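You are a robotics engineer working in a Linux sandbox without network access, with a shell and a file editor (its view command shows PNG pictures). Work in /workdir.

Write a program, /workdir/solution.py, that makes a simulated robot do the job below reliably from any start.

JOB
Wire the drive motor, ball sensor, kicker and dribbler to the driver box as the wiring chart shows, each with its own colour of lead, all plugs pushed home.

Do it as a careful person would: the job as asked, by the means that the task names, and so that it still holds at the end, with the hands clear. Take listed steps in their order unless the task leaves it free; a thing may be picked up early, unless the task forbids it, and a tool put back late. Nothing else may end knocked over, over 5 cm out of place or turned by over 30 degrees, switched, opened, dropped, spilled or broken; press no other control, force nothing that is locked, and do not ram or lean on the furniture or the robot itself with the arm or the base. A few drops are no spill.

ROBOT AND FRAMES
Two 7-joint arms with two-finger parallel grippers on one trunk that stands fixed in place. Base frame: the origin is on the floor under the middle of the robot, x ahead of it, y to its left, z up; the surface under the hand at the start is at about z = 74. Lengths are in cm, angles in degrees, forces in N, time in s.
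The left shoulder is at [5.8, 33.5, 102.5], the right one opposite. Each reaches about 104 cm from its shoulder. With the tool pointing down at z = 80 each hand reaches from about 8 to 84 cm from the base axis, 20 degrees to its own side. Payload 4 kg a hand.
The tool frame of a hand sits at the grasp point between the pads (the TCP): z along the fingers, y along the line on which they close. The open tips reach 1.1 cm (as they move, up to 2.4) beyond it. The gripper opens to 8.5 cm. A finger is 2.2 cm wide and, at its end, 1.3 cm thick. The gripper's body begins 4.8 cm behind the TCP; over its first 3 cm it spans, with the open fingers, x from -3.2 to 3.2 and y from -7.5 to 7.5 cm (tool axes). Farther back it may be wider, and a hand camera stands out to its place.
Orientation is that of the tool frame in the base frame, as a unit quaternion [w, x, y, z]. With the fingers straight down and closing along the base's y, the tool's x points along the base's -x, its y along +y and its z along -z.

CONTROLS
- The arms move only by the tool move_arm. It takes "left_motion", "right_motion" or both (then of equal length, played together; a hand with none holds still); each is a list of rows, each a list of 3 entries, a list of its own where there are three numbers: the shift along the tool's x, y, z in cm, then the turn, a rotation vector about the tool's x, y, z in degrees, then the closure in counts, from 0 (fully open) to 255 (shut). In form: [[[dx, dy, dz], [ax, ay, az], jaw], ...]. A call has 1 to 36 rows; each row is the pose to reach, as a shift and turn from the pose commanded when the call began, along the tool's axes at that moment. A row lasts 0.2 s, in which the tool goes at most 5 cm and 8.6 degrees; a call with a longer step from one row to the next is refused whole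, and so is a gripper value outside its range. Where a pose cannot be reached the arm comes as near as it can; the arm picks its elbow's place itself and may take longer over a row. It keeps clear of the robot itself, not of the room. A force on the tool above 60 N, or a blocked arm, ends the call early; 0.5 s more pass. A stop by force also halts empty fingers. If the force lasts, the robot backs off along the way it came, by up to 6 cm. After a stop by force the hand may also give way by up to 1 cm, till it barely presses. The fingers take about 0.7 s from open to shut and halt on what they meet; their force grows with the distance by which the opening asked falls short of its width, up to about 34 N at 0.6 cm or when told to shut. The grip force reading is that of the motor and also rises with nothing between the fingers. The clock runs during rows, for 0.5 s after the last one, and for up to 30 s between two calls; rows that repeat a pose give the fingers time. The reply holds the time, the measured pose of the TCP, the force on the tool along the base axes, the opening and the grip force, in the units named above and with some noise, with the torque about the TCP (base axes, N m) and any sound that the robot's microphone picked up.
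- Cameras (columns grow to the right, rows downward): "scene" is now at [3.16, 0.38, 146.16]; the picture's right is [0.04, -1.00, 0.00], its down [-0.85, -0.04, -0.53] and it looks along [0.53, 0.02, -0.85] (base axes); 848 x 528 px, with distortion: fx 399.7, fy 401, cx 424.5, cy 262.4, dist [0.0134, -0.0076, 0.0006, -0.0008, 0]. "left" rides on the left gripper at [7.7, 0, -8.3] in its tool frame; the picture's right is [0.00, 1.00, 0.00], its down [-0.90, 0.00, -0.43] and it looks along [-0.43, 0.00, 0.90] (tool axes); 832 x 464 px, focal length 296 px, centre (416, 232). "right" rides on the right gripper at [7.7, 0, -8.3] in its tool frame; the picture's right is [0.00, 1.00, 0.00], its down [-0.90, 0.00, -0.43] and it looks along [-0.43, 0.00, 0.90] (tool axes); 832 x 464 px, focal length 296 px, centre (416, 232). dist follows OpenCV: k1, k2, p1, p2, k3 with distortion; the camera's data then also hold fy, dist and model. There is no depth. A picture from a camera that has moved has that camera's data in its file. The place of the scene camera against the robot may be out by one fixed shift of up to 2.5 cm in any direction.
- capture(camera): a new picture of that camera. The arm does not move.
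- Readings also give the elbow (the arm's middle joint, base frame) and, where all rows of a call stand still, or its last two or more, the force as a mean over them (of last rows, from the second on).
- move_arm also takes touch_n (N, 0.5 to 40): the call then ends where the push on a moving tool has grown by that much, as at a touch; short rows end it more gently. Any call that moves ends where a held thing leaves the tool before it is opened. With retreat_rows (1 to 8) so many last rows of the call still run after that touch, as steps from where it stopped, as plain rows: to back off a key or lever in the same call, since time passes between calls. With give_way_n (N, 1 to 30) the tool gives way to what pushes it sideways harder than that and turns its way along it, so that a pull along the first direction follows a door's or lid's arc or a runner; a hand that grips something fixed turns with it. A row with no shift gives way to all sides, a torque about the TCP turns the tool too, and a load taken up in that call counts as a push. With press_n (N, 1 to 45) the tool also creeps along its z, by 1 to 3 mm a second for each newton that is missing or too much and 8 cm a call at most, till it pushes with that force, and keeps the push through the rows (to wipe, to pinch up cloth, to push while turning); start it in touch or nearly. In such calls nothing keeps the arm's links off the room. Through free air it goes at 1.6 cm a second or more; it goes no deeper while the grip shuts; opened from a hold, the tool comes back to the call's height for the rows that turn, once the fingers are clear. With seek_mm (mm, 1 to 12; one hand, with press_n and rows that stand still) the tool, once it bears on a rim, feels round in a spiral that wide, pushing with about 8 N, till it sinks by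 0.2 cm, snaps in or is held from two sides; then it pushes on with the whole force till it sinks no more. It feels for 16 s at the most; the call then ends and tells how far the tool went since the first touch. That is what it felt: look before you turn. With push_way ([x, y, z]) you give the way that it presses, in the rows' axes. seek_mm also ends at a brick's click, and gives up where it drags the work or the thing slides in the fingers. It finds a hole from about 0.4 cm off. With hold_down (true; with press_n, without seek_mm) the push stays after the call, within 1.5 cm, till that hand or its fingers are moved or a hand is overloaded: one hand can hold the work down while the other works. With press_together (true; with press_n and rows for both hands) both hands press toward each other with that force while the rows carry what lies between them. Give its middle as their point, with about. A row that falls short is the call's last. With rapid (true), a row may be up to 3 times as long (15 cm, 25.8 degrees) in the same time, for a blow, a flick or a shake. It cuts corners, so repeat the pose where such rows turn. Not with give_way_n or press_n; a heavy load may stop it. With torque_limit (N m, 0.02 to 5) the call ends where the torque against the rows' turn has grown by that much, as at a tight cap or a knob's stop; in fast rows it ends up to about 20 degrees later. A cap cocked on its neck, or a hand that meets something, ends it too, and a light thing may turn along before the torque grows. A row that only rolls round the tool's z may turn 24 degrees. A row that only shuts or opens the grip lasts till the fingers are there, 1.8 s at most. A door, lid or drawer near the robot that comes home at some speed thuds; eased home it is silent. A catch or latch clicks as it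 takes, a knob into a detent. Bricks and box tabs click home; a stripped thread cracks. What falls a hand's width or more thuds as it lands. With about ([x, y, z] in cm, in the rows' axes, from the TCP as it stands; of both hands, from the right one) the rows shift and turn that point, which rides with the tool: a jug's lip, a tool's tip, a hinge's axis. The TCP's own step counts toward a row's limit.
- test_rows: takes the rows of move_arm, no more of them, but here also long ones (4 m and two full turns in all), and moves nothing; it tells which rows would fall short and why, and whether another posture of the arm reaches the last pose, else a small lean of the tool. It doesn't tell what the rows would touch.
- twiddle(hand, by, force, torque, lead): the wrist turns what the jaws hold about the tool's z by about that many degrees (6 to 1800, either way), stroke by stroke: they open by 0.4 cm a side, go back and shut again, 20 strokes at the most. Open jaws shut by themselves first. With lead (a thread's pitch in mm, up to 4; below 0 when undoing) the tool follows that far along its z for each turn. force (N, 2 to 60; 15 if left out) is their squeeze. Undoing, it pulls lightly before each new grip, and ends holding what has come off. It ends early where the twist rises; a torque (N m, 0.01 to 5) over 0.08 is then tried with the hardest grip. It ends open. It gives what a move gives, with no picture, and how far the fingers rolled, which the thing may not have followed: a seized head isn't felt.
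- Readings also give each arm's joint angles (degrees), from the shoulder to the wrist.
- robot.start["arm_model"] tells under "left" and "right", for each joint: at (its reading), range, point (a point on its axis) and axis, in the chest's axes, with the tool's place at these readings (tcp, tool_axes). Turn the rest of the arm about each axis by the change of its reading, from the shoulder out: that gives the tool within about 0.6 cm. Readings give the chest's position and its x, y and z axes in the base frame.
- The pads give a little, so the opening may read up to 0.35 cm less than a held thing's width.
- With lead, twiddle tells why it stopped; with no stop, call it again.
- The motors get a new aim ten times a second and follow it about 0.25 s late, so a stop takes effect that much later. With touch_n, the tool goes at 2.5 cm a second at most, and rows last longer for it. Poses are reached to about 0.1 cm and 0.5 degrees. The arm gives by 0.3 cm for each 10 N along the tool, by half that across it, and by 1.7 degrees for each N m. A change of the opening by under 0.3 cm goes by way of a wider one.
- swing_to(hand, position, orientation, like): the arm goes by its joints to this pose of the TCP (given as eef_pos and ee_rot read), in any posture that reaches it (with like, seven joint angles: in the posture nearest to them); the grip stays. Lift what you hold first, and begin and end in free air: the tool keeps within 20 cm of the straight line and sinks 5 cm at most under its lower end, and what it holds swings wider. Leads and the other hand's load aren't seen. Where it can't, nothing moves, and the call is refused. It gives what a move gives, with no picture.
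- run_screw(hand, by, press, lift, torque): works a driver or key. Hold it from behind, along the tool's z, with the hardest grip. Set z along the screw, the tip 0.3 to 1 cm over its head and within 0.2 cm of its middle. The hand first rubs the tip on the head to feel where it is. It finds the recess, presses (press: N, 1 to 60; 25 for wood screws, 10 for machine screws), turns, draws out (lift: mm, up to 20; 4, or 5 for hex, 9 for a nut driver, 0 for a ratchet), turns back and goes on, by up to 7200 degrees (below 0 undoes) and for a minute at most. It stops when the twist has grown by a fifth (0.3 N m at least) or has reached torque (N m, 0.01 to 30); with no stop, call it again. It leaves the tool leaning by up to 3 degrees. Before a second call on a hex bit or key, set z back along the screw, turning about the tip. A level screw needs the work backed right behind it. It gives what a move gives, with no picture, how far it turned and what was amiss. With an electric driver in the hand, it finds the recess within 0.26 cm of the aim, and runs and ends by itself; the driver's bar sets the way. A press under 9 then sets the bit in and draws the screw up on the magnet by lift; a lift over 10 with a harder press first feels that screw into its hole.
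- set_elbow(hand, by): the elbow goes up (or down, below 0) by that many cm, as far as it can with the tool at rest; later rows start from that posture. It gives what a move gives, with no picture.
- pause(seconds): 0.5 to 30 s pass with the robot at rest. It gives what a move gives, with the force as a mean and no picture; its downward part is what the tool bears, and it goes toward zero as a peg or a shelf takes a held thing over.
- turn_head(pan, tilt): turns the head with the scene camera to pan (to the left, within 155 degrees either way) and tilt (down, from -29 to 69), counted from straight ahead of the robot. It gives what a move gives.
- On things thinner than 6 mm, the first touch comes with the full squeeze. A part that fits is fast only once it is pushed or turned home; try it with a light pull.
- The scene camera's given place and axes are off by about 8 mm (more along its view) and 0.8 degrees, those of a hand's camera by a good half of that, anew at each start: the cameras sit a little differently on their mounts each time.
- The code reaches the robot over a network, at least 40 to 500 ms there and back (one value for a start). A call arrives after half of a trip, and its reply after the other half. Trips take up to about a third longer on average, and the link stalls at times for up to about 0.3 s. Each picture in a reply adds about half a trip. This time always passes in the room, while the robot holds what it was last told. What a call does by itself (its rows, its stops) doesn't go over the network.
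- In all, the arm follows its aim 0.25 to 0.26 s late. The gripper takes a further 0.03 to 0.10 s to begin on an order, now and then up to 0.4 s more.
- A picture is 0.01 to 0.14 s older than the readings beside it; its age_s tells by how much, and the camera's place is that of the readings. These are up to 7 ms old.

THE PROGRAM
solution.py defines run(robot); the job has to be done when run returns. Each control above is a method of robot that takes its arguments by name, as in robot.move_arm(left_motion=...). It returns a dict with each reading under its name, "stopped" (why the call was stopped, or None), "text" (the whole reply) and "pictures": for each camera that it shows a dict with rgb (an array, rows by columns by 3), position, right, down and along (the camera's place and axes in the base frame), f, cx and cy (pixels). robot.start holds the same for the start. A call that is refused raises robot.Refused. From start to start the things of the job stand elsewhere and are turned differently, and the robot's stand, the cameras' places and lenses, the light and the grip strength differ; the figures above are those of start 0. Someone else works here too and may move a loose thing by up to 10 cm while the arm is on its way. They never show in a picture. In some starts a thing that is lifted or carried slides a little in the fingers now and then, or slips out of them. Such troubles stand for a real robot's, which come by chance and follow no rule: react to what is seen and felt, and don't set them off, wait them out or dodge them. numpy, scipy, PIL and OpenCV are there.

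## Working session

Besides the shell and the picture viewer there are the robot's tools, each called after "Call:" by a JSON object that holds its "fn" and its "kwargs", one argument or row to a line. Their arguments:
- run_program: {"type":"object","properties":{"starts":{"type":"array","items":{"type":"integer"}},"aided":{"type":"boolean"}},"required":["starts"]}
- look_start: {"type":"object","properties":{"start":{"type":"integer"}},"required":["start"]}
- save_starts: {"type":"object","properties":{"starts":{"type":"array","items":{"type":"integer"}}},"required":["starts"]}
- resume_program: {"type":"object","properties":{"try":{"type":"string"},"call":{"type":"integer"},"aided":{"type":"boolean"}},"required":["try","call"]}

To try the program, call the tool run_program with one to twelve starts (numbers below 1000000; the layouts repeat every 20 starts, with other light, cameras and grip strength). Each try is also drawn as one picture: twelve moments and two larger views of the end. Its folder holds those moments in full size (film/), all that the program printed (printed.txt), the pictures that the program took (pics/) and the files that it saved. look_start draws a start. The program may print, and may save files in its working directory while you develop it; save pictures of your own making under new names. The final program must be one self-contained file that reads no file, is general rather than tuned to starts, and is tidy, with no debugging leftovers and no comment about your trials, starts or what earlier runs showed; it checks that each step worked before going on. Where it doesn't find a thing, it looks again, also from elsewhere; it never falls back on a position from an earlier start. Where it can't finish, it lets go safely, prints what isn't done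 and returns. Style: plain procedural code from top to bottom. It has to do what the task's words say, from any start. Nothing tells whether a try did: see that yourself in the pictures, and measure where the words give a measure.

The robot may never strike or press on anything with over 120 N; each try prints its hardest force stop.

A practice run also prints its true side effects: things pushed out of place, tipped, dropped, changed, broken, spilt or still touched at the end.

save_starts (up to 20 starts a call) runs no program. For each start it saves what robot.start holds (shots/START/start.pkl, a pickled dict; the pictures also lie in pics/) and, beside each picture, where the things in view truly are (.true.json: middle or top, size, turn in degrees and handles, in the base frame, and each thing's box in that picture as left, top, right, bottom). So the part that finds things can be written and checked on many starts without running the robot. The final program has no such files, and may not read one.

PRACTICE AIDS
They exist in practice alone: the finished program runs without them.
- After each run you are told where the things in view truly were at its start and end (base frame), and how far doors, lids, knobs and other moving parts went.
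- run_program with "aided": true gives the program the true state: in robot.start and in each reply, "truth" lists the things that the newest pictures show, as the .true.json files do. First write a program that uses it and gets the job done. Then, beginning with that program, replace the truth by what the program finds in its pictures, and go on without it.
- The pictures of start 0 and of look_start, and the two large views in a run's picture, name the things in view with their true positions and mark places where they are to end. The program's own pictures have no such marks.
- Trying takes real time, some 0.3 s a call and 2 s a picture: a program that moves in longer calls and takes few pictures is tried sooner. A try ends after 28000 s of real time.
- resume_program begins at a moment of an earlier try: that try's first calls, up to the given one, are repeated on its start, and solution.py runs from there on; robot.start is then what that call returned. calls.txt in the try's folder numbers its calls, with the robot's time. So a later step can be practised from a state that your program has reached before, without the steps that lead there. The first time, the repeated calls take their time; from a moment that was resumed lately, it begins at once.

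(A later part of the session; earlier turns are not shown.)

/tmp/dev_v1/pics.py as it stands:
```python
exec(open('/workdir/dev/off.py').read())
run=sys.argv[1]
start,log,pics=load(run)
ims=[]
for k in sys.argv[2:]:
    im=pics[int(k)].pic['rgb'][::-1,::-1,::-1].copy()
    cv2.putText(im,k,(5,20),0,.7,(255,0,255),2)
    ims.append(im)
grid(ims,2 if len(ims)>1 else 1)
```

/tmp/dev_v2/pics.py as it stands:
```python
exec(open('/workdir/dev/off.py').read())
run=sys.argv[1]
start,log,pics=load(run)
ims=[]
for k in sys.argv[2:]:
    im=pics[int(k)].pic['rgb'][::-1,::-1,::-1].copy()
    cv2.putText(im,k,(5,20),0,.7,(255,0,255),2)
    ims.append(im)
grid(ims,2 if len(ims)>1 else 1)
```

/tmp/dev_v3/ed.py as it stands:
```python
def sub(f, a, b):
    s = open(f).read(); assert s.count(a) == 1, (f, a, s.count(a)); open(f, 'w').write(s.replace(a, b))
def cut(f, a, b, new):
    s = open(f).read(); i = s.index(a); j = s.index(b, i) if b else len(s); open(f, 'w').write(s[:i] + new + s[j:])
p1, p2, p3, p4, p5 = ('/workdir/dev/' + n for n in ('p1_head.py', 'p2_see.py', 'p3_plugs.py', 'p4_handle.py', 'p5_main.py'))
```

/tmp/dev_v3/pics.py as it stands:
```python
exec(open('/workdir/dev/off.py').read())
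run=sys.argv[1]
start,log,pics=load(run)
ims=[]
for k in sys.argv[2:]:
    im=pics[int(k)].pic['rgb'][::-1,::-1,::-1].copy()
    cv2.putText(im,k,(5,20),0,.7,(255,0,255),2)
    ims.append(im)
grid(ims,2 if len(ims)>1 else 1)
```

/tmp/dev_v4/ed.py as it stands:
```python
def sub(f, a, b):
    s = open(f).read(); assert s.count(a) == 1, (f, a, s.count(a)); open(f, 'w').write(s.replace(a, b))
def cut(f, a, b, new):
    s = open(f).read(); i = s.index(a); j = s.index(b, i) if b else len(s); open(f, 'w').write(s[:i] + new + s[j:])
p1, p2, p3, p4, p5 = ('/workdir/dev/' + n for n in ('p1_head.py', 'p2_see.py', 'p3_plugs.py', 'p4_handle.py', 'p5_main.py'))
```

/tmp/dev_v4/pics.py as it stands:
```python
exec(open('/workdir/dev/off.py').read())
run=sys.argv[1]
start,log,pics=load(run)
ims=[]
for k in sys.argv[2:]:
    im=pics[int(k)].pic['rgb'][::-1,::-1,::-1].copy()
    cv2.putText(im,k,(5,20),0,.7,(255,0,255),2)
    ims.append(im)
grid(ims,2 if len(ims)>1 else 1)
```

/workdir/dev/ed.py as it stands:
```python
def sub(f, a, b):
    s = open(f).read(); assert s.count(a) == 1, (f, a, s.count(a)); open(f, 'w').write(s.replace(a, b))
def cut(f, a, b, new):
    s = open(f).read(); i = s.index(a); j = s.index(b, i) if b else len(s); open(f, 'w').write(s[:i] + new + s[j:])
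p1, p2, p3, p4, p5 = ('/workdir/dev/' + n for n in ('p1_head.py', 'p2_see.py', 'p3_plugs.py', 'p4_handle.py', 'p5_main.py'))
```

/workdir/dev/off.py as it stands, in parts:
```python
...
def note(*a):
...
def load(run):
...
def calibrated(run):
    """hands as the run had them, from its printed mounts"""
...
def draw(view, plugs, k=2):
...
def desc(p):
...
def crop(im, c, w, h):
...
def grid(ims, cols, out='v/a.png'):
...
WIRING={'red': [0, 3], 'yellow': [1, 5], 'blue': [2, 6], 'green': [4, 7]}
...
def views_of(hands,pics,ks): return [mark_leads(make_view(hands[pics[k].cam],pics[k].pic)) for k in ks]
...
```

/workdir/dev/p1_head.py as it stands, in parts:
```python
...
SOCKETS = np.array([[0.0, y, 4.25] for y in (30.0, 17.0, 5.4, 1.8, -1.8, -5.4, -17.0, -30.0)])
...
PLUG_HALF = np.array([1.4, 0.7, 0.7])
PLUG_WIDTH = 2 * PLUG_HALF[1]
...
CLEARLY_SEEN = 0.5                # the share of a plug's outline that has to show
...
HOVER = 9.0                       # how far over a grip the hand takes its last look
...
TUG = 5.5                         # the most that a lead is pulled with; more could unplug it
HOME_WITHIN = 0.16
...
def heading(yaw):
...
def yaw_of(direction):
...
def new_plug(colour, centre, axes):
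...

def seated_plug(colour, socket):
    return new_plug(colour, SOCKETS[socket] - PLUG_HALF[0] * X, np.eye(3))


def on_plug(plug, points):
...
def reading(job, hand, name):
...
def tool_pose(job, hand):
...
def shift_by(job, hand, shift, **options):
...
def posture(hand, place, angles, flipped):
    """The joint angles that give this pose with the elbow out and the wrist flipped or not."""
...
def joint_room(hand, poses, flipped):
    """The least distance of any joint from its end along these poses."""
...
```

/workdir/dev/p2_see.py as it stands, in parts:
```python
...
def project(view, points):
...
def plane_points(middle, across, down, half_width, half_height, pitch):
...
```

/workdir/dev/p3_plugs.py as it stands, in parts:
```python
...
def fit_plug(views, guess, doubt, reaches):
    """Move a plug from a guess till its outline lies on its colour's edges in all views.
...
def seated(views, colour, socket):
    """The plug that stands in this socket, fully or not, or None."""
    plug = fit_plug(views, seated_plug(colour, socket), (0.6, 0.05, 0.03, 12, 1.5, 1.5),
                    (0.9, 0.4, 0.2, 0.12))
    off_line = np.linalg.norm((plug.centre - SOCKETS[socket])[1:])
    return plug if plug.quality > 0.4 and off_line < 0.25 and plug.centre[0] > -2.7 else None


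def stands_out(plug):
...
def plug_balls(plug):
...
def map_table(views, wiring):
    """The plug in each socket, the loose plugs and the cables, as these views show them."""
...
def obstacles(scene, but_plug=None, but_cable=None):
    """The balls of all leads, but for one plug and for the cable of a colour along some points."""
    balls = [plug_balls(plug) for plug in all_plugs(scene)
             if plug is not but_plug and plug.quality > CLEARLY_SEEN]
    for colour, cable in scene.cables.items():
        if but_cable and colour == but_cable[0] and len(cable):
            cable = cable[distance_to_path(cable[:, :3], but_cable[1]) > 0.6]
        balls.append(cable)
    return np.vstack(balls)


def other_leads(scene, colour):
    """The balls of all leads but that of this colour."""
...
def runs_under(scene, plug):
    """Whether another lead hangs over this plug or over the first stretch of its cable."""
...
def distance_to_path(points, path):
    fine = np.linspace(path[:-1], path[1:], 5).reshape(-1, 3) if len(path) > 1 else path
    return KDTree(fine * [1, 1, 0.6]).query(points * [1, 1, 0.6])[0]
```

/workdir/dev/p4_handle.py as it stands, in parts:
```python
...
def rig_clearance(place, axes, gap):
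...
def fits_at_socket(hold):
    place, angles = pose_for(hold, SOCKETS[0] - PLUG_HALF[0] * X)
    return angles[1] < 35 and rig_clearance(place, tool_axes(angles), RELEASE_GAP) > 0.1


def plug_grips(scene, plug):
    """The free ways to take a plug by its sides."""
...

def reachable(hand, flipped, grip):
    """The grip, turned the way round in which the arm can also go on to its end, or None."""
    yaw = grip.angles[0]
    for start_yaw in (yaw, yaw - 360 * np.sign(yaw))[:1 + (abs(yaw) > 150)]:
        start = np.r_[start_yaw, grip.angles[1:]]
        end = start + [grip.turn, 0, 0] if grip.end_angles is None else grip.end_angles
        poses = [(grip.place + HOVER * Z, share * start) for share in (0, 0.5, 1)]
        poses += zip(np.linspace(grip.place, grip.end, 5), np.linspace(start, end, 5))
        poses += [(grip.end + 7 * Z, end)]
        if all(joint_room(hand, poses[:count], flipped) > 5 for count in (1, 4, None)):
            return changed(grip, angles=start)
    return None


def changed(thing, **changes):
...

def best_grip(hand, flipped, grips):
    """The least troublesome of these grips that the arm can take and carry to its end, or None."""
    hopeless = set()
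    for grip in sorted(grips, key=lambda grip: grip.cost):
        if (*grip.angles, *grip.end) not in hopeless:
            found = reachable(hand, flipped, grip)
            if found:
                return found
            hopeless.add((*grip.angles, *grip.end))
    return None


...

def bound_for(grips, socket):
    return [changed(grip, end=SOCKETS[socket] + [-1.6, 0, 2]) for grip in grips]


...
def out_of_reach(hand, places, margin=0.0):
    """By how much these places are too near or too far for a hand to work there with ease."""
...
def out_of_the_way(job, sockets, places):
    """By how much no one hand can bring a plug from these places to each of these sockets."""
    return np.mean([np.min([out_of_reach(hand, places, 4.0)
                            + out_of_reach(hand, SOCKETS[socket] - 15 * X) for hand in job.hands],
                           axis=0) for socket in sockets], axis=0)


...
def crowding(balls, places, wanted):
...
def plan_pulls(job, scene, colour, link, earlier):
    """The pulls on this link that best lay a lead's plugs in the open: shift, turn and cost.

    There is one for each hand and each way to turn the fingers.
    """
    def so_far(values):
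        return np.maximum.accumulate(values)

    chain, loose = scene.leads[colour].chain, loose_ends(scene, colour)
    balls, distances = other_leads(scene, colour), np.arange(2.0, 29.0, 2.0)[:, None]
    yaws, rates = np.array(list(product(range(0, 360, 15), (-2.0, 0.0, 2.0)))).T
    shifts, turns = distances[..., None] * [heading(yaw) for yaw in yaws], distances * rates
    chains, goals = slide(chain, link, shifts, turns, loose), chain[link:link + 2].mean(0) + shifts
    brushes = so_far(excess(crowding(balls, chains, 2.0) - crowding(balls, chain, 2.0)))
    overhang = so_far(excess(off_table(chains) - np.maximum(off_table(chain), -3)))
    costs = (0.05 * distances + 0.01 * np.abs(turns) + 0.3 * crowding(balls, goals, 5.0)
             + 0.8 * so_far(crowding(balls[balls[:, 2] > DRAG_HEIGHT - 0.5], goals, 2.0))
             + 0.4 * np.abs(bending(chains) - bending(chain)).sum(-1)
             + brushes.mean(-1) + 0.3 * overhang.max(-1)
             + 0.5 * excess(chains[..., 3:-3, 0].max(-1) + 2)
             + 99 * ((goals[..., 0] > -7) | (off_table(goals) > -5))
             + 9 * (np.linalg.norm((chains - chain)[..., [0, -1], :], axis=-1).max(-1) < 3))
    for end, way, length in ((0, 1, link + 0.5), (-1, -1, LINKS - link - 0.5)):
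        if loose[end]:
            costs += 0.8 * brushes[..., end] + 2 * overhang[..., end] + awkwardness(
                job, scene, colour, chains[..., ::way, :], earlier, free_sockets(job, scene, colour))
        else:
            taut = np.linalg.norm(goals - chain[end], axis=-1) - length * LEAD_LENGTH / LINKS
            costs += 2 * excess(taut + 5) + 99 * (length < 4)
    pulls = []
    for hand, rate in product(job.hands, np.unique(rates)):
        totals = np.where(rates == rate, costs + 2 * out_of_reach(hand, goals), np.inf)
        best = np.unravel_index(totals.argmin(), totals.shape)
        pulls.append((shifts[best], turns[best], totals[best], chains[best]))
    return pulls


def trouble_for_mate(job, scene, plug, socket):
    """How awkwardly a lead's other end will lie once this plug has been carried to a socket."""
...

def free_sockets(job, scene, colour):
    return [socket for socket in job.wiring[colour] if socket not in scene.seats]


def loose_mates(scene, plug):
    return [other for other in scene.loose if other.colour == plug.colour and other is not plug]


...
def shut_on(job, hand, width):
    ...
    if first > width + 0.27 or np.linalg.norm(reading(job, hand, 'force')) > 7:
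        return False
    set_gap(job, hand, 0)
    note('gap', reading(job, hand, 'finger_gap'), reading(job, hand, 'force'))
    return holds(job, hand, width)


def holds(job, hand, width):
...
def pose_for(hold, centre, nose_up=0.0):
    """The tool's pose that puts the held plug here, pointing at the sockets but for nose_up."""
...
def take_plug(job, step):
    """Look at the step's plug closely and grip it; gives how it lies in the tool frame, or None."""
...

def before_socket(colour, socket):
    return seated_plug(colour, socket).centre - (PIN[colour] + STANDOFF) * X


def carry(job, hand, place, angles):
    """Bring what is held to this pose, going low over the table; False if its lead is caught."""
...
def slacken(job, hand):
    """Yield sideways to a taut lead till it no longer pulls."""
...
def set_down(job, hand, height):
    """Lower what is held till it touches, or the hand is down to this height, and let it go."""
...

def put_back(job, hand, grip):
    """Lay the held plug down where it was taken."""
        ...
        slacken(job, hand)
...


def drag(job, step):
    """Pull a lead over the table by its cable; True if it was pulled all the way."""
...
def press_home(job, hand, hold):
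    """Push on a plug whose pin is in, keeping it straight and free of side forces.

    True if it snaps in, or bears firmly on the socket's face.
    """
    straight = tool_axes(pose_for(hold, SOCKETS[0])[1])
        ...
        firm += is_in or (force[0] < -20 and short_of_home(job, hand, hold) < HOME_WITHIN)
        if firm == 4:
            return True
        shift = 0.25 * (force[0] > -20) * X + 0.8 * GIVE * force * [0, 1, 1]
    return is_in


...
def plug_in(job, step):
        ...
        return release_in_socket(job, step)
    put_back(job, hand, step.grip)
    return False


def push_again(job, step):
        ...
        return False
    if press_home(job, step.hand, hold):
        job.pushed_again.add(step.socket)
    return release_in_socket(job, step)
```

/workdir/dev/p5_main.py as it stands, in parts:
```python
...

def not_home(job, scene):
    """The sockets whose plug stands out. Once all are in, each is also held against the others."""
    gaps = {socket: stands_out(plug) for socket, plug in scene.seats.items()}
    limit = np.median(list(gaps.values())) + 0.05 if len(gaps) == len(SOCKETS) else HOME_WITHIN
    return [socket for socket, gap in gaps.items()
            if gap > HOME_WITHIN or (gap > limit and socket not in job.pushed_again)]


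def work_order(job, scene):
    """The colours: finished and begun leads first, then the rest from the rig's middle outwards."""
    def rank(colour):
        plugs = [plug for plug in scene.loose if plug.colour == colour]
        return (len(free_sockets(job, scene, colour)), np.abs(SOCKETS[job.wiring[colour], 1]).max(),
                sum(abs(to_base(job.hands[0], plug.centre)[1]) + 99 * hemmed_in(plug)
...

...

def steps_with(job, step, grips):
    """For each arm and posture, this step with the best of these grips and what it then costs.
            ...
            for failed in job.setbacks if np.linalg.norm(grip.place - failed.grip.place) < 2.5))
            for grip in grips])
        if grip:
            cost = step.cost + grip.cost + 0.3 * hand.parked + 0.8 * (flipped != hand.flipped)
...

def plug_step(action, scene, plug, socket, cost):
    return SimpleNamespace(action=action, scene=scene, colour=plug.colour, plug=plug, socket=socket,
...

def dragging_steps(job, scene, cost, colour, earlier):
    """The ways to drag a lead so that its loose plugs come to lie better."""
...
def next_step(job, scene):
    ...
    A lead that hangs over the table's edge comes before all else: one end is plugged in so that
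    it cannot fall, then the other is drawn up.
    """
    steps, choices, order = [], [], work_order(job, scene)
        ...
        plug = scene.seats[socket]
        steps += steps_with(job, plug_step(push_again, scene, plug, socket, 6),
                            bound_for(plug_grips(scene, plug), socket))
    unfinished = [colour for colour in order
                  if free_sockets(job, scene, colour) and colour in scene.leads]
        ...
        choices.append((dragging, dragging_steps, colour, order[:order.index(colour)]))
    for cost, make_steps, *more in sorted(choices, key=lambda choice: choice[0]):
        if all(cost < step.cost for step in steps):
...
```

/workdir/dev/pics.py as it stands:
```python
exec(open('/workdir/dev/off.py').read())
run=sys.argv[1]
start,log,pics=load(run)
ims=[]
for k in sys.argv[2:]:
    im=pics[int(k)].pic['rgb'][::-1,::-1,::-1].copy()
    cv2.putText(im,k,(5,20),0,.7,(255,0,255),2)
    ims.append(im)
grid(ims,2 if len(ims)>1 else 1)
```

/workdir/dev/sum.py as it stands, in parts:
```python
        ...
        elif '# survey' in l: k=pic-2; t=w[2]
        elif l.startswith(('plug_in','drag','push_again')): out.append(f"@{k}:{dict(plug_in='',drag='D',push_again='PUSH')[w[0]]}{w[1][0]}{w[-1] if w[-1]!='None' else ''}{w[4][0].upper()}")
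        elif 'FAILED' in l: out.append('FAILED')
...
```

```bash
cd /workdir; cat > /tmp/t.py <<'E'
exec(open('/workdir/dev/off.py').read())
for run,place,ang in (('021_start68',[-27.22, 13.51, 2.59],[-92.06, 6.09, 0.0]),('021_start71',[-22.71, 16.89, 2.75],[-79.78, 8.99, 0.0])):
    hands,log,pics=calibrated(run)
    h=hands['left']; place=np.array(place); start=np.array(ang); end=np.array([0,ang[1],0]); E=np.array([-1.6,1.8,6.25])
    poses = [(place + HOVER * Z, share * start) for share in (0, 0.5, 1)]
    poses += zip(np.linspace(place, E, 5), np.linspace(start, end, 5))
    for fl in (True,False):
        print(run,fl,joint_room(h,poses,fl)); print(np.unwrap([posture(h,*p,fl) for p in poses],period=360,axis=0).round(0)[[0,2,3,7]])
E
python3 /tmp/t.py
```

```text
021_start68 True 5.482725904306477
[[ -12.   47.  -89.  131. -124.  -63. -109.]
 [ -19.   47.  -91.  134. -123.  -56.  -15.]
 [  -9.   57.  -74.  140.  -98.  -50.  -32.]
 [   4.   63.  -65.   86. -114.  -69.  -81.]]
021_start68 False 5.482725904306477
[[-12.  47. -89. 131.  56.  63.  71.]
 [-19.  47. -91. 134.  57.  56. 165.]
 [ -9.  57. -74. 140.  82.  50. 148.]
 [  4.  63. -65.  86.  66.  69.  99.]]
021_start71 True 22.427184956431994
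[[  -5.   54.  -75.  103. -124.  -70.  -87.]
 [ -13.   53.  -77.  110. -122.  -59.   -7.]
 [  -9.   61.  -68.  114. -108.  -52.  -16.]
 [  21.   71.  -59.   49. -116.  -77.  -64.]]
021_start71 False 1.9403734645179327
[[ -5.  54. -75. 103.  56.  70.  93.]
 [-13.  53. -77. 110.  58.  59. 173.]
 [ -9.  61. -68. 114.  72.  52. 164.]
 [ 21.  71. -59.  49.  64.  77. 116.]]
```

```bash
cd /workdir; awk '/# pic 58 /,/# pic 73 /' runs/021_start71/notes.txt | grep -v '^      \|# pic' | cut -c1-200; python3 - <<'E'
exec(open('/workdir/dev/off.py').read())
start,log,pics=load('021_start71')
for n in range(333,362):
    name,kw,r=log[n-1]
    if isinstance(r,str): print(n,name,'REFUSED',r[:150]); continue
    if 'left_eef_pos' in r: print(n,name,r['left_eef_pos'],r['left_joint angles'], kw.get('like') and np.round(kw['like']))
E
```

```text
  # cable grip [-24.97, 21.06, 2.37] [-52.1, 0.0, 0.0] 1.31 6
  # stopped 292 stopped in row 10 (right hand): the force on the tool changed by as much as was asked; the commanded pose now 
  # down [0.02, 0.06, 0.16] [-0.5, -0.3, 0.1]
  # first 0.62 0.1 [0.7, -0.9, -0.4]
  # gap 0.34 [-0.1, 0.3, -0.5]
  # dragged True [-24.92, 34.98, 4.33] 0.34 [-0.3, -0.1, -0.9]
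  # survey 640.7 {1: -0.05, 2: -0.04, 5: -0.03, 6: -0.03} 
  # order ['red', 'green'] []
plug_in red with the left hand 0
  # step True 13.22 [-19.76, 21.82, 2.65] [-75.62, 10.45, 0.0] [-1.6, 30.0, 6.25]  
  # close red [-19.64, 21.31, 0.71] ypr [-75.7, 1.0, 2.9] q 0.95 red [-19.67, 21.34, 0.71] ypr [-76.0, 1.0, 2.8] q 0.98
  # grip {'place': [-19.79, 21.83, 2.63], 'angles': [-75.97, 8.99, 0.0], 'gap': 3.0, 'room': 1.29, 'cost': 0.0, 'end_angles': [0, 10, 0], 'end': [-1.6, 30.0, 6.25]}
  # down [0.03, 0.08, -0.02] [-0.3, 0.2, 0.0]
  # first 1.51 0.1 [-0.3, 0.0, -0.9]
  # gap 1.41 [-0.1, 0.0, -0.4]
  # hold [-0.36, -0.0, 2.0] 7.88 1.0 was [-0.28, -0.0, 1.97] 9.82
  # stopped 326 stopped in row 3 (left hand): it sank and bears again, or is held from two sides; the commanded pose is now th
  # 326 heard: snap
  # pushed -0.05 [-0.9, -0.2, -1.1] it sank and bears again, or is held from two sides; the comm
  # seat 0 red [-1.32, 29.99, 4.25] ypr [0.2, 0.0, 1.4] q 1.00
  # 335 left hand out of reach, approached as far as the arm can: row 4 (row 4: joint 6 at its end (1 is at the shoulder); short by 1.4 cm and 2.0 degrees)
  # 337 left hand out of reach, approached as far as the arm can: row 2 (row 2: joint 5, 6 at its end (1 is at the shoulder); short by 3.4 cm and 3.0 degrees)
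  # survey 700.0 {0: -0.08, 1: -0.04, 2: -0.05, 5: -0.04, 6: -0.04} 
  # order ['red', 'green'] []
plug_in red with the left hand 3
  # step True 13.19 [-22.71, 16.89, 2.75] [-79.78, 8.99, 0.0] [-1.6, 1.8, 6.25]  
  # close red [-22.63, 16.42, 0.83] ypr [-80.0, 2.1, 0.8] q 0.96 red [-22.64, 16.42, 0.83] ypr [-80.3, 2.1, 0.5] q 1.00
  # grip None
  # FAILED
  # 347 left hand out of reach, approached as far as the arm can: row 4 (row 4: joint 6 at its end (1 is at the shoulder); short by 1.5 cm and 2.0 degrees)
  # 349 left hand out of reach, approached as far as the arm can: row 2 (row 2: joint 5, 6 at its end (1 is at the shoulder); short by 3.5 cm and 3.0 degrees)
  # survey 722.2 {0: -0.1, 1: -0.08, 2: -0.08, 5: -0.05, 6: -0.05} 
  # order ['red', 'green'] []
plug_in red with the left hand 3
  # step True 17.33 [-22.66, 16.71, 2.72] [-79.9, 3.88, 0.0] [-1.6, 1.8, 6.25]  
  # close red [-22.63, 16.42, 0.87] ypr [-79.9, 4.4, 2.2] q 0.94 red [-22.66, 16.44, 0.87] ypr [-80.4, 4.4, 1.8] q 1.00
  # grip {'place': [-22.72, 16.82, 2.74], 'angles': [-80.38, 5.64, 0.0], 'gap': 3.0, 'room': 1.95, 'cost': 0.0, 'end_angles': [0, 10, 0], 'end': [-1.6, 1.8, 6.25]}
  # down [0.01, 0.03, -0.03] [0.4, 0.6, -0.7]
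  # first 1.47 0.0 [-0.3, -1.5, 0.5]
  # gap 1.39 [0.5, 0.4, 0.6]
333 move_arm [45.9, 4.93, 107.27] [2.3, 37.5, -66.9, 69.6, -145.1, -92.6, -61.8] None
335 move_arm [47.79, -8.5, 106.11] [34.2, 57.3, -44.7, 18.3, -152.6, -117.5, -52.2] None
337 move_arm [47.34, -11.71, 106.22] [41.9, 57.9, -17.9, 11.1, -172.3, -118.2, -49.2] None
339 move_arm [44.14, -1.76, 99.06] [19.9, 37.0, -41.4, 73.8, -156.4, -78.3, -20.6] None
340 set_elbow [44.17, -1.75, 99.09] [9.6, 49.3, -72.9, 73.3, -134.1, -88.9, -36.3] None
341 move_arm [40.91, 8.13, 92.07] [-16.9, 54.2, -89.0, 106.0, -123.4, -70.9, -6.0] None
342 move_arm [41.16, 8.34, 85.6] [-15.2, 58.8, -82.3, 110.9, -115.8, -64.1, -10.1] None
344 move_arm [41.16, 8.37, 92.14] [-9.0, 53.4, -84.1, 99.0, -126.0, -80.0, -5.2] None
345 move_arm [45.98, 4.9, 107.09] [2.0, 37.7, -67.5, 70.2, -144.5, -92.1, -62.6] None
347 move_arm [47.78, -8.46, 106.09] [34.5, 57.4, -44.5, 18.0, -152.4, -117.9, -52.2] None
349 move_arm [47.26, -11.7, 106.1] [42.0, 57.4, -15.8, 12.3, -174.1, -117.5, -49.0] None
351 move_arm [44.25, -2.08, 99.2] [21.3, 39.5, -41.7, 69.4, -155.9, -83.2, -20.4] None
352 set_elbow [44.26, -2.11, 99.21] [11.9, 51.3, -72.8, 68.9, -133.9, -93.2, -35.2] None
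353 move_arm [41.27, 7.23, 92.03] [-10.8, 54.5, -86.6, 101.2, -123.7, -76.8, -6.6] None
354 move_arm [41.13, 7.25, 85.64] [-8.9, 59.5, -80.9, 105.5, -117.6, -71.0, -10.4] None
356 move_arm [41.15, 7.51, 84.77] [-10.9, 60.3, -81.0, 108.0, -115.6, -67.8, -11.1] None
357 move_arm [41.19, 7.11, 79.02] [-8.5, 65.5, -75.5, 110.2, -108.1, -63.4, -14.9] None
358 move_arm [41.24, 6.99, 79.05] [-8.3, 65.5, -75.4, 109.9, -108.1, -63.5, -14.8] None
359 move_arm [41.27, 6.82, 76.77] [-6.9, 67.1, -72.5, 110.4, -105.3, -61.6, -16.7] None
360 move_arm [41.28, 6.83, 76.77] [-6.9, 66.9, -72.4, 110.7, -104.9, -61.3, -17.3] None
361 move_arm [41.28, 6.83, 76.78] [-6.9, 66.9, -72.4, 110.7, -104.9, -61.3, -17.3] None
```

```bash
cd /workdir; cat > /tmp/t.py <<'E'
exec(open('/workdir/dev/off.py').read())
hands,log,pics=calibrated('021_start71')
vs=views_of(hands,pics,[68,65,66,67])
scene=map_table(vs,WIRING)
p=[p for p in scene.loose if p.colour=='red'][0]
seen = fit_plug(scene.views[:1], p, (0.4, 0.4, 0.04, 3, 2, 5), (0.5, 0.25, 0.12))
p.centre,p.axes=seen.centre,seen.axes
print(desc(p), len(plug_grips(scene,p)))
tail = on_plug(p, np.outer((-1.5, -3.2), X))
b=obstacles(scene,p,('red',tail))
loc=np.c_[(b[:,:3]-p.centre)@p.axes,b[:,3]]
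print(loc[(np.abs(loc[:,:2])<3.5).all(1)])
for c,b in scene.cables.items(): print(c,(np.linalg.norm(b[:,:2]-p.centre[:2],axis=1)<3).sum())
im=draw(vs[0],[p],4); grid([crop(im,project(vs[0],p.centre)*4,700,600)],1)
E
python3 /tmp/t.py
```

```text
red [-22.64  16.41   0.83] ypr [-80.2   2.    1. ] q 0.95 0
[[-2.95 -0.02  1.21  0.19]
 [-1.78 -0.08  3.57  0.19]
 [-3.05  0.04  1.29  0.19]
 [-1.98 -0.    1.72  0.19]
 [-1.81 -0.01  2.45  0.19]
 [-1.78 -0.07  3.49  0.19]
 [-3.05  0.04  1.29  0.19]
 [-1.98 -0.    1.72  0.19]
 [-2.01 -0.11  2.52  0.19]
 [-1.9  -0.12  3.25  0.19]
 [-1.9  -0.14  3.49  0.19]
 [-3.18 -0.03  1.12  0.19]
 [-3.1  -0.06  1.53  0.19]
 [-2.11 -0.1   1.8   0.19]
 [-2.01 -0.11  2.52  0.19]
 [-1.85 -0.11  3.33  0.19]
 [-1.86 -0.12  3.49  0.19]
 [-1.93  0.    2.45  0.19]
 [-2.04 -0.02  2.52  0.19]
 [-1.9   0.01  2.45  0.19]
 [-2.12 -0.11  1.8   0.19]
 [-1.89 -0.13  2.53  0.19]
 [-1.9  -0.05  1.73  0.19]
 [-1.89 -0.13  2.53  0.19]]
red 25
yellow 0
blue 0
green 0
```

```bash
cd /workdir; python3 dev/pics.py 021_start71 65 68
```

```text
(no output)
```

View /workdir/v/a.png

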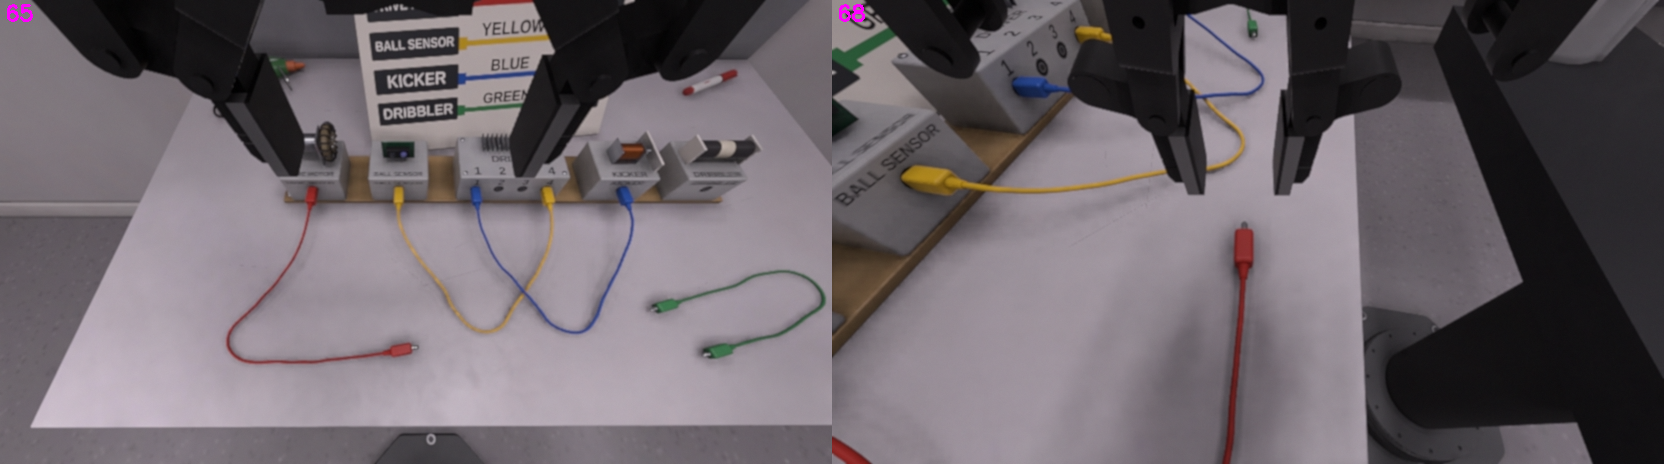

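```bash
cd /workdir; rm -rf /tmp/dev_v5; cp -r dev /tmp/dev_v5; grep -n "distance_to_path\|best_grip\|reachable(" dev/p[1-5]_*.py; python3 - <<'E'
exec(open('dev/ed.py').read())
sub(p3,"""    fine = np.linspace(path[:-1], path[1:], 5).reshape(-1, 3) if len(path) > 1 else path
    return KDTree(fine * [1, 1, 0.6]).query(points * [1, 1, 0.6])[0]
""","""    \"\"\"How far these points lie from a path, as seen from above.\"\"\"
    fine = np.linspace(path[:-1], path[1:], 5).reshape(-1, 3) if len(path) > 1 else path
    return KDTree(fine[:, :2]).query(points[:, :2])[0]
""")
sub(p3,"distance_to_path(cable[:, :3], but_cable[1])","distance_to_path(cable, but_cable[1])")
sub(p4,"def reachable(hand, flipped, grip):","def reachable(hand, flipped, grip, margin):")
sub(p4,"flipped) > 5 for count in","flipped) > margin for count in")
sub(p4,"def best_grip(hand, flipped, grips):","def best_grip(hand, flipped, grips, margin=3):")
sub(p4,"reachable(hand, flipped, grip)\n","reachable(hand, flipped, grip, margin)\n")
sub(p5,"            for grip in grips])\n","            for grip in grips], margin=6)\n")
sub(p4,"+ out_of_reach(hand, SOCKETS[socket] - 15 * X) for hand in job.hands],\n                           axis=0)","+ 5 * out_of_reach(hand, SOCKETS[socket] - 15 * X)\n                            for hand in job.hands], axis=0)")
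sub(p4,""".max(-1) < 3))
""",""".max(-1) < least))
""")
sub(p4,"""    costs = (0.05 * distances""","""    least = np.clip(2 * job.drags[colour], 3, 15)       # bolder when earlier drags have not helped
    costs = (0.05 * distances""")
sub(p4,"""    pulls = []
""","""    if not any(loose):
        waiting = np.vstack([plug_balls(plug) for plug in waiting_plugs(job, scene)])
        costs += 2 * (crowding(waiting, chains, 5.0) - crowding(waiting, chain, 5.0)).sum(-1)
    pulls = []
""")
sub(p4,"""    There is one for each hand and each way to turn the fingers.
""","""    A lead that is plugged in at both ends is pulled away from the plugs that wait their turn.
    There is one pull for each hand and each way to turn the fingers.
""")
cut(p5,"def not_home(","def work_order(","")
sub(p4,"""def loose_mates(""",'''def not_home(job, scene):
    """The sockets whose plug stands out. Once all are in, each is also held against the others."""
    gaps = {socket: stands_out(plug) for socket, plug in scene.seats.items()}
    limit = np.median(list(gaps.values())) + 0.05 if len(gaps) == len(SOCKETS) else HOME_WITHIN
    return [socket for socket, gap in gaps.items()
            if gap > HOME_WITHIN or (gap > limit and socket not in job.pushed_again)]


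def waiting_plugs(job, scene):
    return scene.loose + [scene.seats[socket] for socket in not_home(job, scene)]


def loose_mates(''')
sub(p5,"""    for cost, make_steps, *more in sorted(""","""    if waiting_plugs(job, scene):
        choices += [(80, dragging_steps, colour, []) for colour in order
                    if not free_sockets(job, scene, colour)]
    for cost, make_steps, *more in sorted(""")
sub(p5,"""    it cannot fall, then the other is drawn up.
""","""    it cannot fall, then the other is drawn up. A finished lead is moved only as a last resort.
""")
sub(p4,"""    True if it snaps in, or bears firmly on the socket's face.
""","""    It is pushed till it bears firmly on the socket's face. True if it is heard to snap in.
""")
sub(p4,"""        if firm == 4:
            return True
""","""        if firm == 4:
            break
""")
sub(p4,"""    if press_home(job, step.hand, hold):
        job.pushed_again.add(step.socket)
""","""    press_home(job, step.hand, hold)
    job.pushed_again.add(step.socket)
""")
sub(p4,"""def before_socket(""",'''def unhook(job, step):
    """Draw the gripped plug back from under any cable that its pin would lift along."""
    balls, (place, axes) = obstacles(step.scene, step.plug), tool_pose(job, step.hand)
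    near = distance_to_path(balls, on_plug(step.plug, np.outer((1.2, 2.6), X))) < 1.0
    shift = 0.15 * Z - 2.5 * heading(yaw_of(step.plug.axes[:, 0]))
    note('hook', np.sum(balls[near, 2] > 0.4))
    if np.any(balls[near, 2] > 0.4) and rig_clearance(place + shift, axes, PLUG_WIDTH) > 0.3:
        shift_by(job, step.hand, shift, settle=1, touch_n=TUG)


def before_socket(''')
sub(p4,"""        return False
    if (carry(job, hand, *pose_for(""","""        return False
    unhook(job, step)
    if (carry(job, hand, *pose_for(""")
E
cat > /tmp/t.py <<'E'
exec(open('/workdir/dev/off.py').read())
hands,log,pics=calibrated('021_start68')
scene=map_table(views_of(hands,pics,[47,48,49]),WIRING)
for p in scene.loose:
  if p.colour=='green':
    print(desc(p)); b=obstacles(scene,p)
    near = distance_to_path(b, on_plug(p, np.outer((1.2, 2.6), X))) < 1.0
    print(np.c_[(b[near,:3]-p.centre)@p.axes,b[near,2:]][::4])
E
python3 /tmp/t.py; python3 dev/plan.py 021_start61@39 021_start61@45 021_start61@49 021_start61@101 020_start56@70 021_start68@87
```

```text
dev/p3_plugs.py:269:            cable = cable[distance_to_path(cable[:, :3], but_cable[1]) > 0.6]
dev/p3_plugs.py:302:def distance_to_path(points, path):
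dev/p4_handle.py:95:def reachable(hand, flipped, grip):
dev/p4_handle.py:113:def best_grip(hand, flipped, grips):
dev/p4_handle.py:118:            found = reachable(hand, flipped, grip)
dev/p4_handle.py:388:    grip = best_grip(hand, hand.flipped, bound_for(plug_grips(scene, plug), step.socket))
dev/p4_handle.py:446:    grip = best_grip(hand, hand.flipped, [
dev/p5_main.py:47:        grip = best_grip(hand, flipped, [changed(grip, cost=grip.cost + sum(
green [-17.47  -8.14   0.77] ypr [31.7 -2.5 -2.6] q 0.95
[[ 1.38  0.98 -0.    0.78  0.19]
 [ 1.58  0.64  0.13  0.94  0.19]
 [ 1.87  0.26  0.1   0.94  0.19]
 [ 2.    0.06  0.09  0.94  0.19]
 [ 2.27 -0.31  0.22  1.1   0.19]
 [ 2.4  -0.52  0.29  1.18  0.19]
 [ 2.56 -0.77  0.35  1.26  0.19]
 [ 1.56  0.65  0.14  0.94  0.19]
 [ 1.63  0.51 -0.03  0.78  0.19]
 [ 1.97  0.2   0.02  0.86  0.19]
 [ 2.13 -0.09  0.08  0.94  0.19]
 [ 2.36 -0.43  0.29  1.18  0.19]
 [ 2.65 -0.83  0.42  1.34  0.19]
 [ 1.41  0.89  0.15  0.94  0.19]
 [ 1.66  0.58  0.13  0.94  0.19]
 [ 2.02 -0.01  0.17  1.02  0.19]
 [ 2.27 -0.33  0.3   1.18  0.19]
 [ 2.53 -0.71  0.35  1.26  0.19]]
green [-13.95  -9.     0.76] ypr [36.7 -0.3 -1.9] q 0.75
[[ 0.64  0.74  0.6   1.34  0.19]
 [ 0.73  0.19  0.9   1.66  0.19]
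 [ 0.81 -0.22  0.89  1.66  0.19]
 [ 0.81 -0.31  0.89  1.66  0.19]
 [ 0.83 -0.86  0.87  1.66  0.19]
 [ 0.7   0.48  0.91  1.66  0.19]
 [ 0.76  0.1   0.98  1.74  0.19]
 [ 0.79 -0.31  0.89  1.66  0.19]
 [ 0.83 -0.64  0.79  1.58  0.19]
 [ 0.65  0.56  0.75  1.5   0.19]
 [ 0.7   0.17  0.9   1.66  0.19]
 [ 0.77 -0.12  0.97  1.74  0.19]
 [ 0.83 -0.65  1.19  1.98  0.19]]
  # order ['blue', 'green', 'red'] []
021_start61@39 [63.99 -4.97 74.02] 5.1 6.2 s
    plug_in blue left True 2 17.8 [-7.14 34.94  2.65] [-68.04  10.97   0.  ] [-1.6   5.4   6.25]  
  # order ['blue', 'green', 'red'] []
021_start61@45 [63.99 -4.97 74.02] 5.0 3.4 s
    drag blue left True None 19.2 [-10.03  29.07   2.37] [-47.28   0.     0.  ] [-13.49  27.07   2.37] 13 8.0
  # order ['blue', 'green', 'red'] []
021_start61@49 [63.99 -4.97 74.02] 2.9 3.8 s
    drag blue left True None 19.7 [-13.73  33.53   2.37] [-136.88    0.      0.  ] [-13.73  29.53   2.37] 1 8.0
  # order ['blue'] []
021_start61@101 [63.99 -4.97 74.02] 2.8 1.9 s
    drag blue left True None 19.5 [-10.08  38.35   2.37] [-196.44    0.      0.  ] [-21.39  27.03   2.37] 1 32.0
  # order ['yellow'] []
020_start56@70 [49.03 -0.01 74.06] 2.2 1.6 s
    drag blue left True None 72.5 [-14.07   0.49   2.55] [-143.95  -12.      0.  ] [-19.07  -8.17   2.55] 9 0.0
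  # order [] []
021_start68@87 [53.97  0.01 74.1 ] 2.9 2.7 s
    drag blue left True None 65.6 [ -3.33 -10.49   6.32] [65.06  0.    0.  ] [ -8.33 -19.15   6.32] 15 0.0
```

View /workdir/v/a.png

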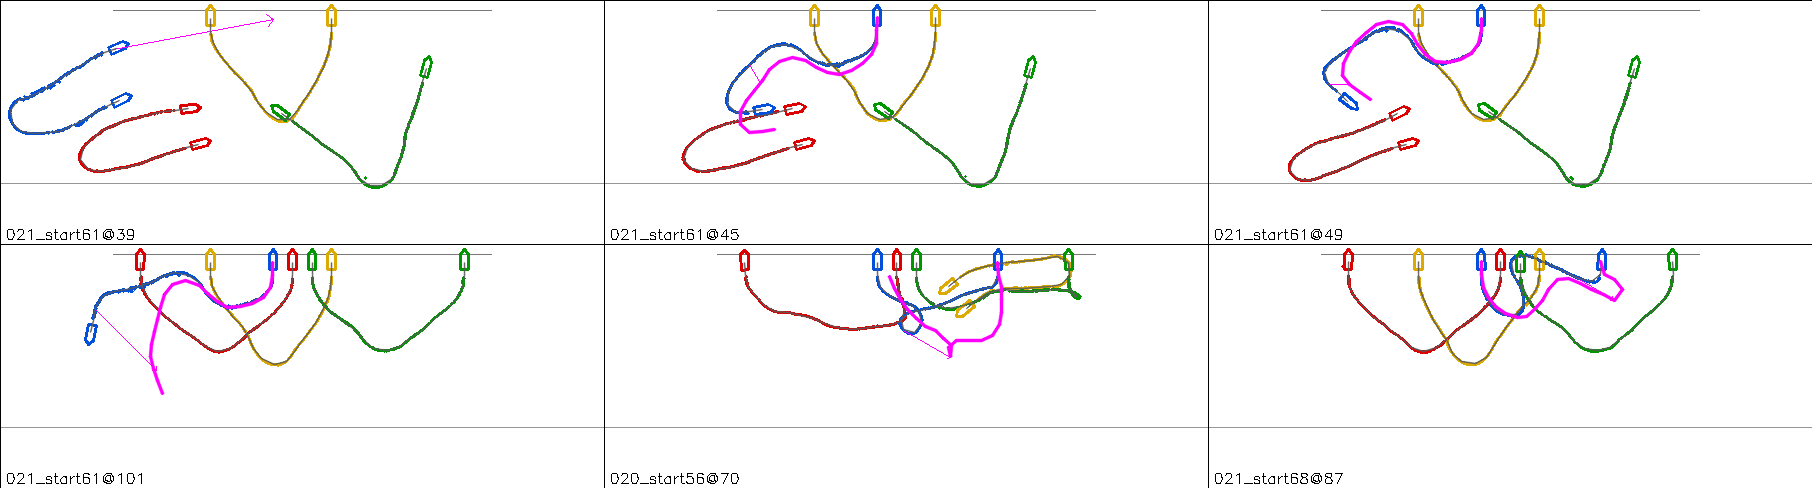

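```bash
cd /workdir; python3 - <<'E'
exec(open('dev/ed.py').read())
sub(p4,'''def bound_for(grips, socket):
    return [changed(grip, end=SOCKETS[socket] + [-1.6, 0, 2]) for grip in grips]
''','''def bound_for(grips, centre):
    """These grips on a plug, each to end where the plug has this centre."""
    return [changed(grip, end=centre + [-0.2, 0, 2]) for grip in grips]
''')
sub(p4,"bound_for(plug_grips(scene, plug), step.socket))","bound_for(plug_grips(scene, plug), step.goal))")
sub(p4,'''def free_sockets(''','''def resting_place(job, scene, plug, hand):
    """The best place for this hand to lay a lead's last plug, on its way to the socket."""
    middle = SOCKETS[job.wiring[plug.colour], 1].mean()
    places = plane_points(np.array([-15, middle, PLUG_HALF[2]]), Y, X, 18, 7, 1.0).reshape(-1, 3)
    balls = other_leads(scene, plug.colour)
    costs = (crowding(balls, places, 6.0) + 0.3 * crowding(balls, places - 4 * X, 4.0)
             + out_of_the_way(job, free_sockets(job, scene, plug.colour), places)
             + out_of_reach(hand, places, 2.0) + 0.03 * np.abs(places[:, 1] - middle))
    return places[costs.argmin()]


def free_sockets(''')
cut(p4,"def put_back(","def drag(",'''def lay_down(job, hand, place, angles):
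    """Bring the held plug over this pose of the hand and set it down; True if it got there."""
    carried = holds(job, hand, PLUG_WIDTH)
    if reading(job, hand, 'finger_gap') > 0.07:
        slacken(job, hand)
        carried &= carry(job, hand, np.array([min(place[0], -8), place[1], 6]), angles)
    set_down(job, hand, place[2] + 0.2)
    return carried


def pass_on(job, step):
    """Take a loose plug and lay it down where the other hand can reach it; True if it got there."""
    if take_plug(job, step) is None:
        return False
    unhook(job, step)
    return lay_down(job, step.hand, step.grip.end, step.grip.end_angles)


''')
sub(p4,"    put_back(job, hand, step.grip)\n","    lay_down(job, hand, step.grip.place, step.grip.angles)\n")
cut(p5,"def plug_step(","def dragging_steps(",'''def plug_steps(job, action, scene, cost, plug, grips, socket, goal):
    step = SimpleNamespace(action=action, scene=scene, cost=cost, colour=plug.colour, plug=plug,
                           socket=socket, goal=goal)
    return steps_with(job, step, bound_for(grips, goal))


def plugging_steps(job, scene, cost, plug):
    """The ways to plug this end in; dearer where they twist the lead or misplace its other end.

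    If no one hand can bring a lead's last plug to its socket, the ways to pass it on.
    """
    if plug.quality < CLEARLY_SEEN:
        return []
    grips, sockets, steps = plug_grips(scene, plug), free_sockets(job, scene, plug.colour), []
    cost += 2 * (1 - plug.quality) + 4 * runs_under(scene, plug)
    for socket in sockets:
        extra = 0.04 * np.linalg.norm(SOCKETS[socket] - plug.centre)
        for mate in loose_mates(scene, plug):
            mate_left, socket_left = (np.array([mate.centre, SOCKETS[socket]])
                                      - plug.centre) @ plug.axes[:, 1] > 0
            extra += (2 * (mate_left == (socket == sockets[0])) + 1.5 * (mate_left == socket_left)
                      + min(0.4 * trouble_for_mate(job, scene, plug, socket), 4))
        steps += plug_steps(job, plug_in, scene, cost + extra, plug, grips, socket, home(socket))
    if len(sockets) == 1 and not steps:
        for hand in job.hands:
            goal = resting_place(job, scene, plug, hand)
            steps += [step for step in plug_steps(job, pass_on, scene, cost + 2, plug, grips, None, goal)
                      if step.hand is hand]
    return steps


''')
sub(p5,"""        steps += steps_with(job, plug_step(push_again, scene, plug, socket, 6),
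                            bound_for(plug_grips(scene, plug), socket))
""","""        steps += plug_steps(job, push_again, scene, 6, plug, plug_grips(scene, plug), socket,
                            home(socket))
""")
sub(p1,'''def seated_plug(colour, socket):
    return new_plug(colour, SOCKETS[socket] - PLUG_HALF[0] * X, np.eye(3))
''','''def home(socket):
    """The middle of a plug that is pushed home in this socket."""
    return SOCKETS[socket] - PLUG_HALF[0] * X
''')
sub(p3,"""    plug = fit_plug(views, seated_plug(colour, socket), (0.6, 0.05, 0.03, 12, 1.5, 1.5),
                    (0.9, 0.4, 0.2, 0.12))
""","""    plug = fit_plug(views, new_plug(colour, home(socket), np.eye(3)),
                    (0.6, 0.05, 0.03, 12, 1.5, 1.5), (0.9, 0.4, 0.2, 0.12))
""")
sub(p4,"pose_for(hold, SOCKETS[0] - PLUG_HALF[0] * X)","pose_for(hold, home(0))")
sub(p4,"seated_plug(colour, socket).centre - ","home(socket) - ")
E
grep -n "seated_plug\|put_back\|plug_step(" dev/*.py | cut -c1-120
sed -i "s/('plug_in','drag','push_again')/('plug_in','drag','push_again','pass_on')/; s/push_again='PUSH')/push_again='PUSH',pass_on='PASS')/" dev/sum.py
python3 dev/plan.py 021_start61@45 021_start61@49 021_start61@101; grep -n "# pic 4[5-9] " runs/021_start61/notes.txt; grep -n "# pic 4[67] " runs/021_start68/notes.txt
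```

```text
dev/dry.py:57:            p=seated_plug(c,st.socket); p.quality=1; scene.seats[st.socket]=p; scene.loose+=mates
dev/sab.py:18:                steps += steps_with(job, plug_step(plug_in, scene, plug, free_sockets(job, scene, plug.col
  # order ['blue', 'green', 'red'] []
021_start61@45 [63.99 -4.97 74.02] 7.9 6.4 s
    drag blue left True None 19.2 [-10.03  29.07   2.37] [-47.28   0.     0.  ] [-13.49  27.07   2.37] 13 8.0
  # order ['blue', 'green', 'red'] []
021_start61@49 [63.99 -4.97 74.02] 6.3 0.3 s
    pass_on blue left True None 14.0 [-16.37  30.51   2.64] [-130.16   10.01    0.  ] [-18.2  -7.8   2.7]  
  # order ['blue'] []
021_start61@101 [63.99 -4.97 74.02] 2.2 2.1 s
    pass_on blue left True None 18.0 [-13.88  39.07   2.65] [-191.32   10.18    0.  ] [-22.2  -5.8   2.7]  
171:  # pic 45 call 253
172:  # pic 46 call 255
174:  # pic 47 call 257
184:  # pic 48 call 262
192:  # pic 49 call 277
169:  # pic 46 call 231
171:  # pic 47 call 234
```

View /workdir/v/a.png

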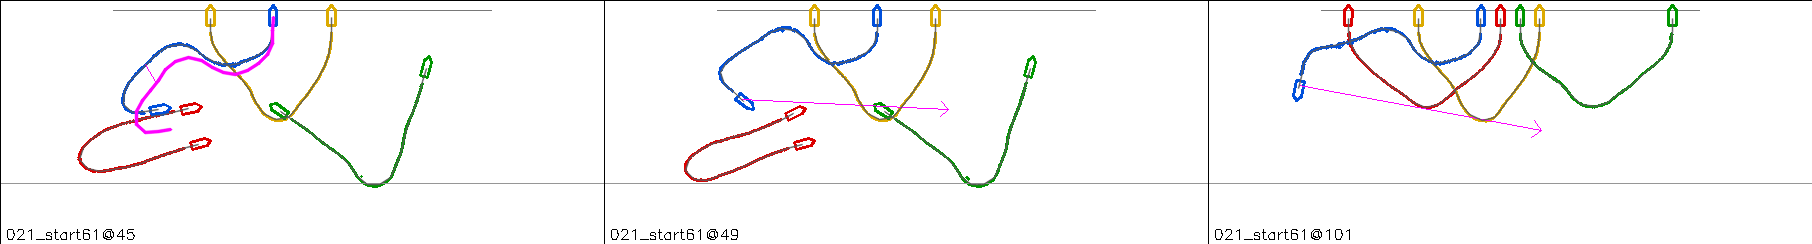

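```bash
cd /workdir; python3 dev/build.py resume 021_start61
```

```text
(no output)
```

Call:
{"fn": "resume_program", "kwargs": {
  "try": "021_start61",
  "call": 277
}}

```text
start 61: the program ran to its end; ended at 1118 s after 298 calls; force stops 0; side effects: none; picture: runs/022_start61/film.png
truly, at the start (base frame, cm): red lead middle [38.9, 20.9, 74.3]; red plug middle [42.1, 8.4, 74.7], turned 125.0 degrees; red plug middle [46.8, 10.6, 74.7], turned 72.0 degrees; yellow lead middle [41.2, -17.5, 74.3]; yellow plug middle [44.4, -4.3, 74.7], turned 3.0 degrees; yellow plug middle [48.7, -7.2, 74.7], turned -105.0 degrees; blue lead middle [61.0, 21.7, 74.3]; blue plug middle [57.1, 9.8, 74.7], turned 80.0 degrees; blue plug middle [62.1, 8.5, 74.7], turned 87.0 degrees; green lead middle [42.6, -31.0, 74.4]; green plug middle [39.6, -17.5, 74.7], turned -86.0 degrees; green plug middle [47.3, -19.2, 74.7], turned -96.0 degrees
truly, at the end (base frame, cm): red lead middle [52.2, 10.8, 76.4]; red plug middle [62.5, -3.2, 78.4], turned -18.0 degrees; red plug middle [62.5, 25.0, 78.4], turned -17.0 degrees; yellow lead middle [51.3, -0.6, 75.9]; yellow plug middle [62.8, 12.0, 78.3], turned -76.0 degrees; yellow plug middle [62.8, -10.4, 78.3], turned -67.0 degrees; blue lead middle [51.3, -10.8, 76.0]; blue plug middle [62.6, -22.0, 78.4], turned -7.0 degrees; blue plug middle [62.6, 0.4, 78.3], turned 178.0 degrees; green lead middle [52.3, -20.8, 76.4]; green plug middle [62.5, -6.8, 78.4], turned -159.0 degrees; green plug middle [62.5, -35.0, 78.3], turned 168.0 degrees
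All eight plugs are home.   # wall 671 cpu 76
```

```bash
cd /workdir; python3 dev/build.py resume 021_start68
```

```text
(no output)
```

Call:
{"fn": "resume_program", "kwargs": {
  "try": "021_start68",
  "call": 231
}}

```text
start 68: the program ran to its end; ended at 1135 s after 291 calls; force stops 0; side effects: none; picture: runs/023_start68/film.png
truly, at the start (base frame, cm): red lead middle [25.0, 26.1, 74.2]; red plug middle [26.5, 13.2, 74.7], turned -73.0 degrees; red plug middle [31.4, 14.8, 74.7], turned -165.0 degrees; yellow lead middle [45.6, -30.8, 74.3]; yellow plug middle [42.4, -18.0, 74.7], turned -95.0 degrees; yellow plug middle [47.6, -17.7, 74.7], turned -83.0 degrees; blue lead middle [39.0, 9.8, 74.3]; blue plug middle [43.9, -2.4, 74.7], turned 138.0 degrees; blue plug middle [48.1, 0.7, 74.7], turned 127.0 degrees; green lead middle [25.9, -22.5, 74.2]; green plug middle [30.8, -10.5, 74.7], turned -29.0 degrees; green plug middle [35.1, -13.3, 74.7], turned -26.0 degrees; wiring chart middle [74.5, 2.8, 87.3], turned -92.0 degrees
truly, at the end (base frame, cm): red lead middle [42.3, 15.9, 76.4]; red plug middle [52.5, 1.8, 78.4], turned 9.0 degrees; red plug middle [52.5, 30.0, 78.4], turned 6.0 degrees; yellow lead middle [41.2, 5.7, 76.1]; yellow plug middle [52.8, 17.0, 78.3], turned -100.0 degrees; yellow plug middle [52.8, -5.4, 78.3], turned -94.0 degrees; blue lead middle [41.3, -5.5, 76.1]; blue plug middle [52.5, -17.0, 78.4], turned 24.0 degrees; blue plug middle [52.5, 5.4, 78.3], turned 69.0 degrees; green lead middle [42.3, -15.9, 76.4]; green plug middle [52.5, -1.8, 78.4], turned -153.0 degrees; green plug middle [52.5, -30.0, 78.4], turned -160.0 degrees
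All eight plugs are home.   # wall 829 cpu 68
```

```bash
cd /workdir; python3 dev/build.py; python3 dev/sum.py 022; python3 dev/sum.py 023; grep "hook" runs/02[23]*/notes.txt
```

```text
022_start61 1106.7 @0:DbL @4:PASSbL @8:b6R @14:g7R @20:g4R FAILED @24:DgR @28:g4R @34:r0L @40:r3L @46:PUSHb2L All eight plugs are home.
023_start68 1124.3 @0:DgR @4:b2R @10:b6R @16:y5R @22:y1R @28:r0L @34:r3R @40:g7R @46:g4R All eight plugs are home.
runs/022_start61/notes.txt:  # hook 7
runs/022_start61/notes.txt:  # hook 0
runs/022_start61/notes.txt:  # hook 0
runs/022_start61/notes.txt:  # hook 0
runs/022_start61/notes.txt:  # hook 0
runs/022_start61/notes.txt:  # hook 0
runs/023_start68/notes.txt:  # hook 0
runs/023_start68/notes.txt:  # hook 0
runs/023_start68/notes.txt:  # hook 0
runs/023_start68/notes.txt:  # hook 0
runs/023_start68/notes.txt:  # hook 0
runs/023_start68/notes.txt:  # hook 0
runs/023_start68/notes.txt:  # hook 0
runs/023_start68/notes.txt:  # hook 0
```

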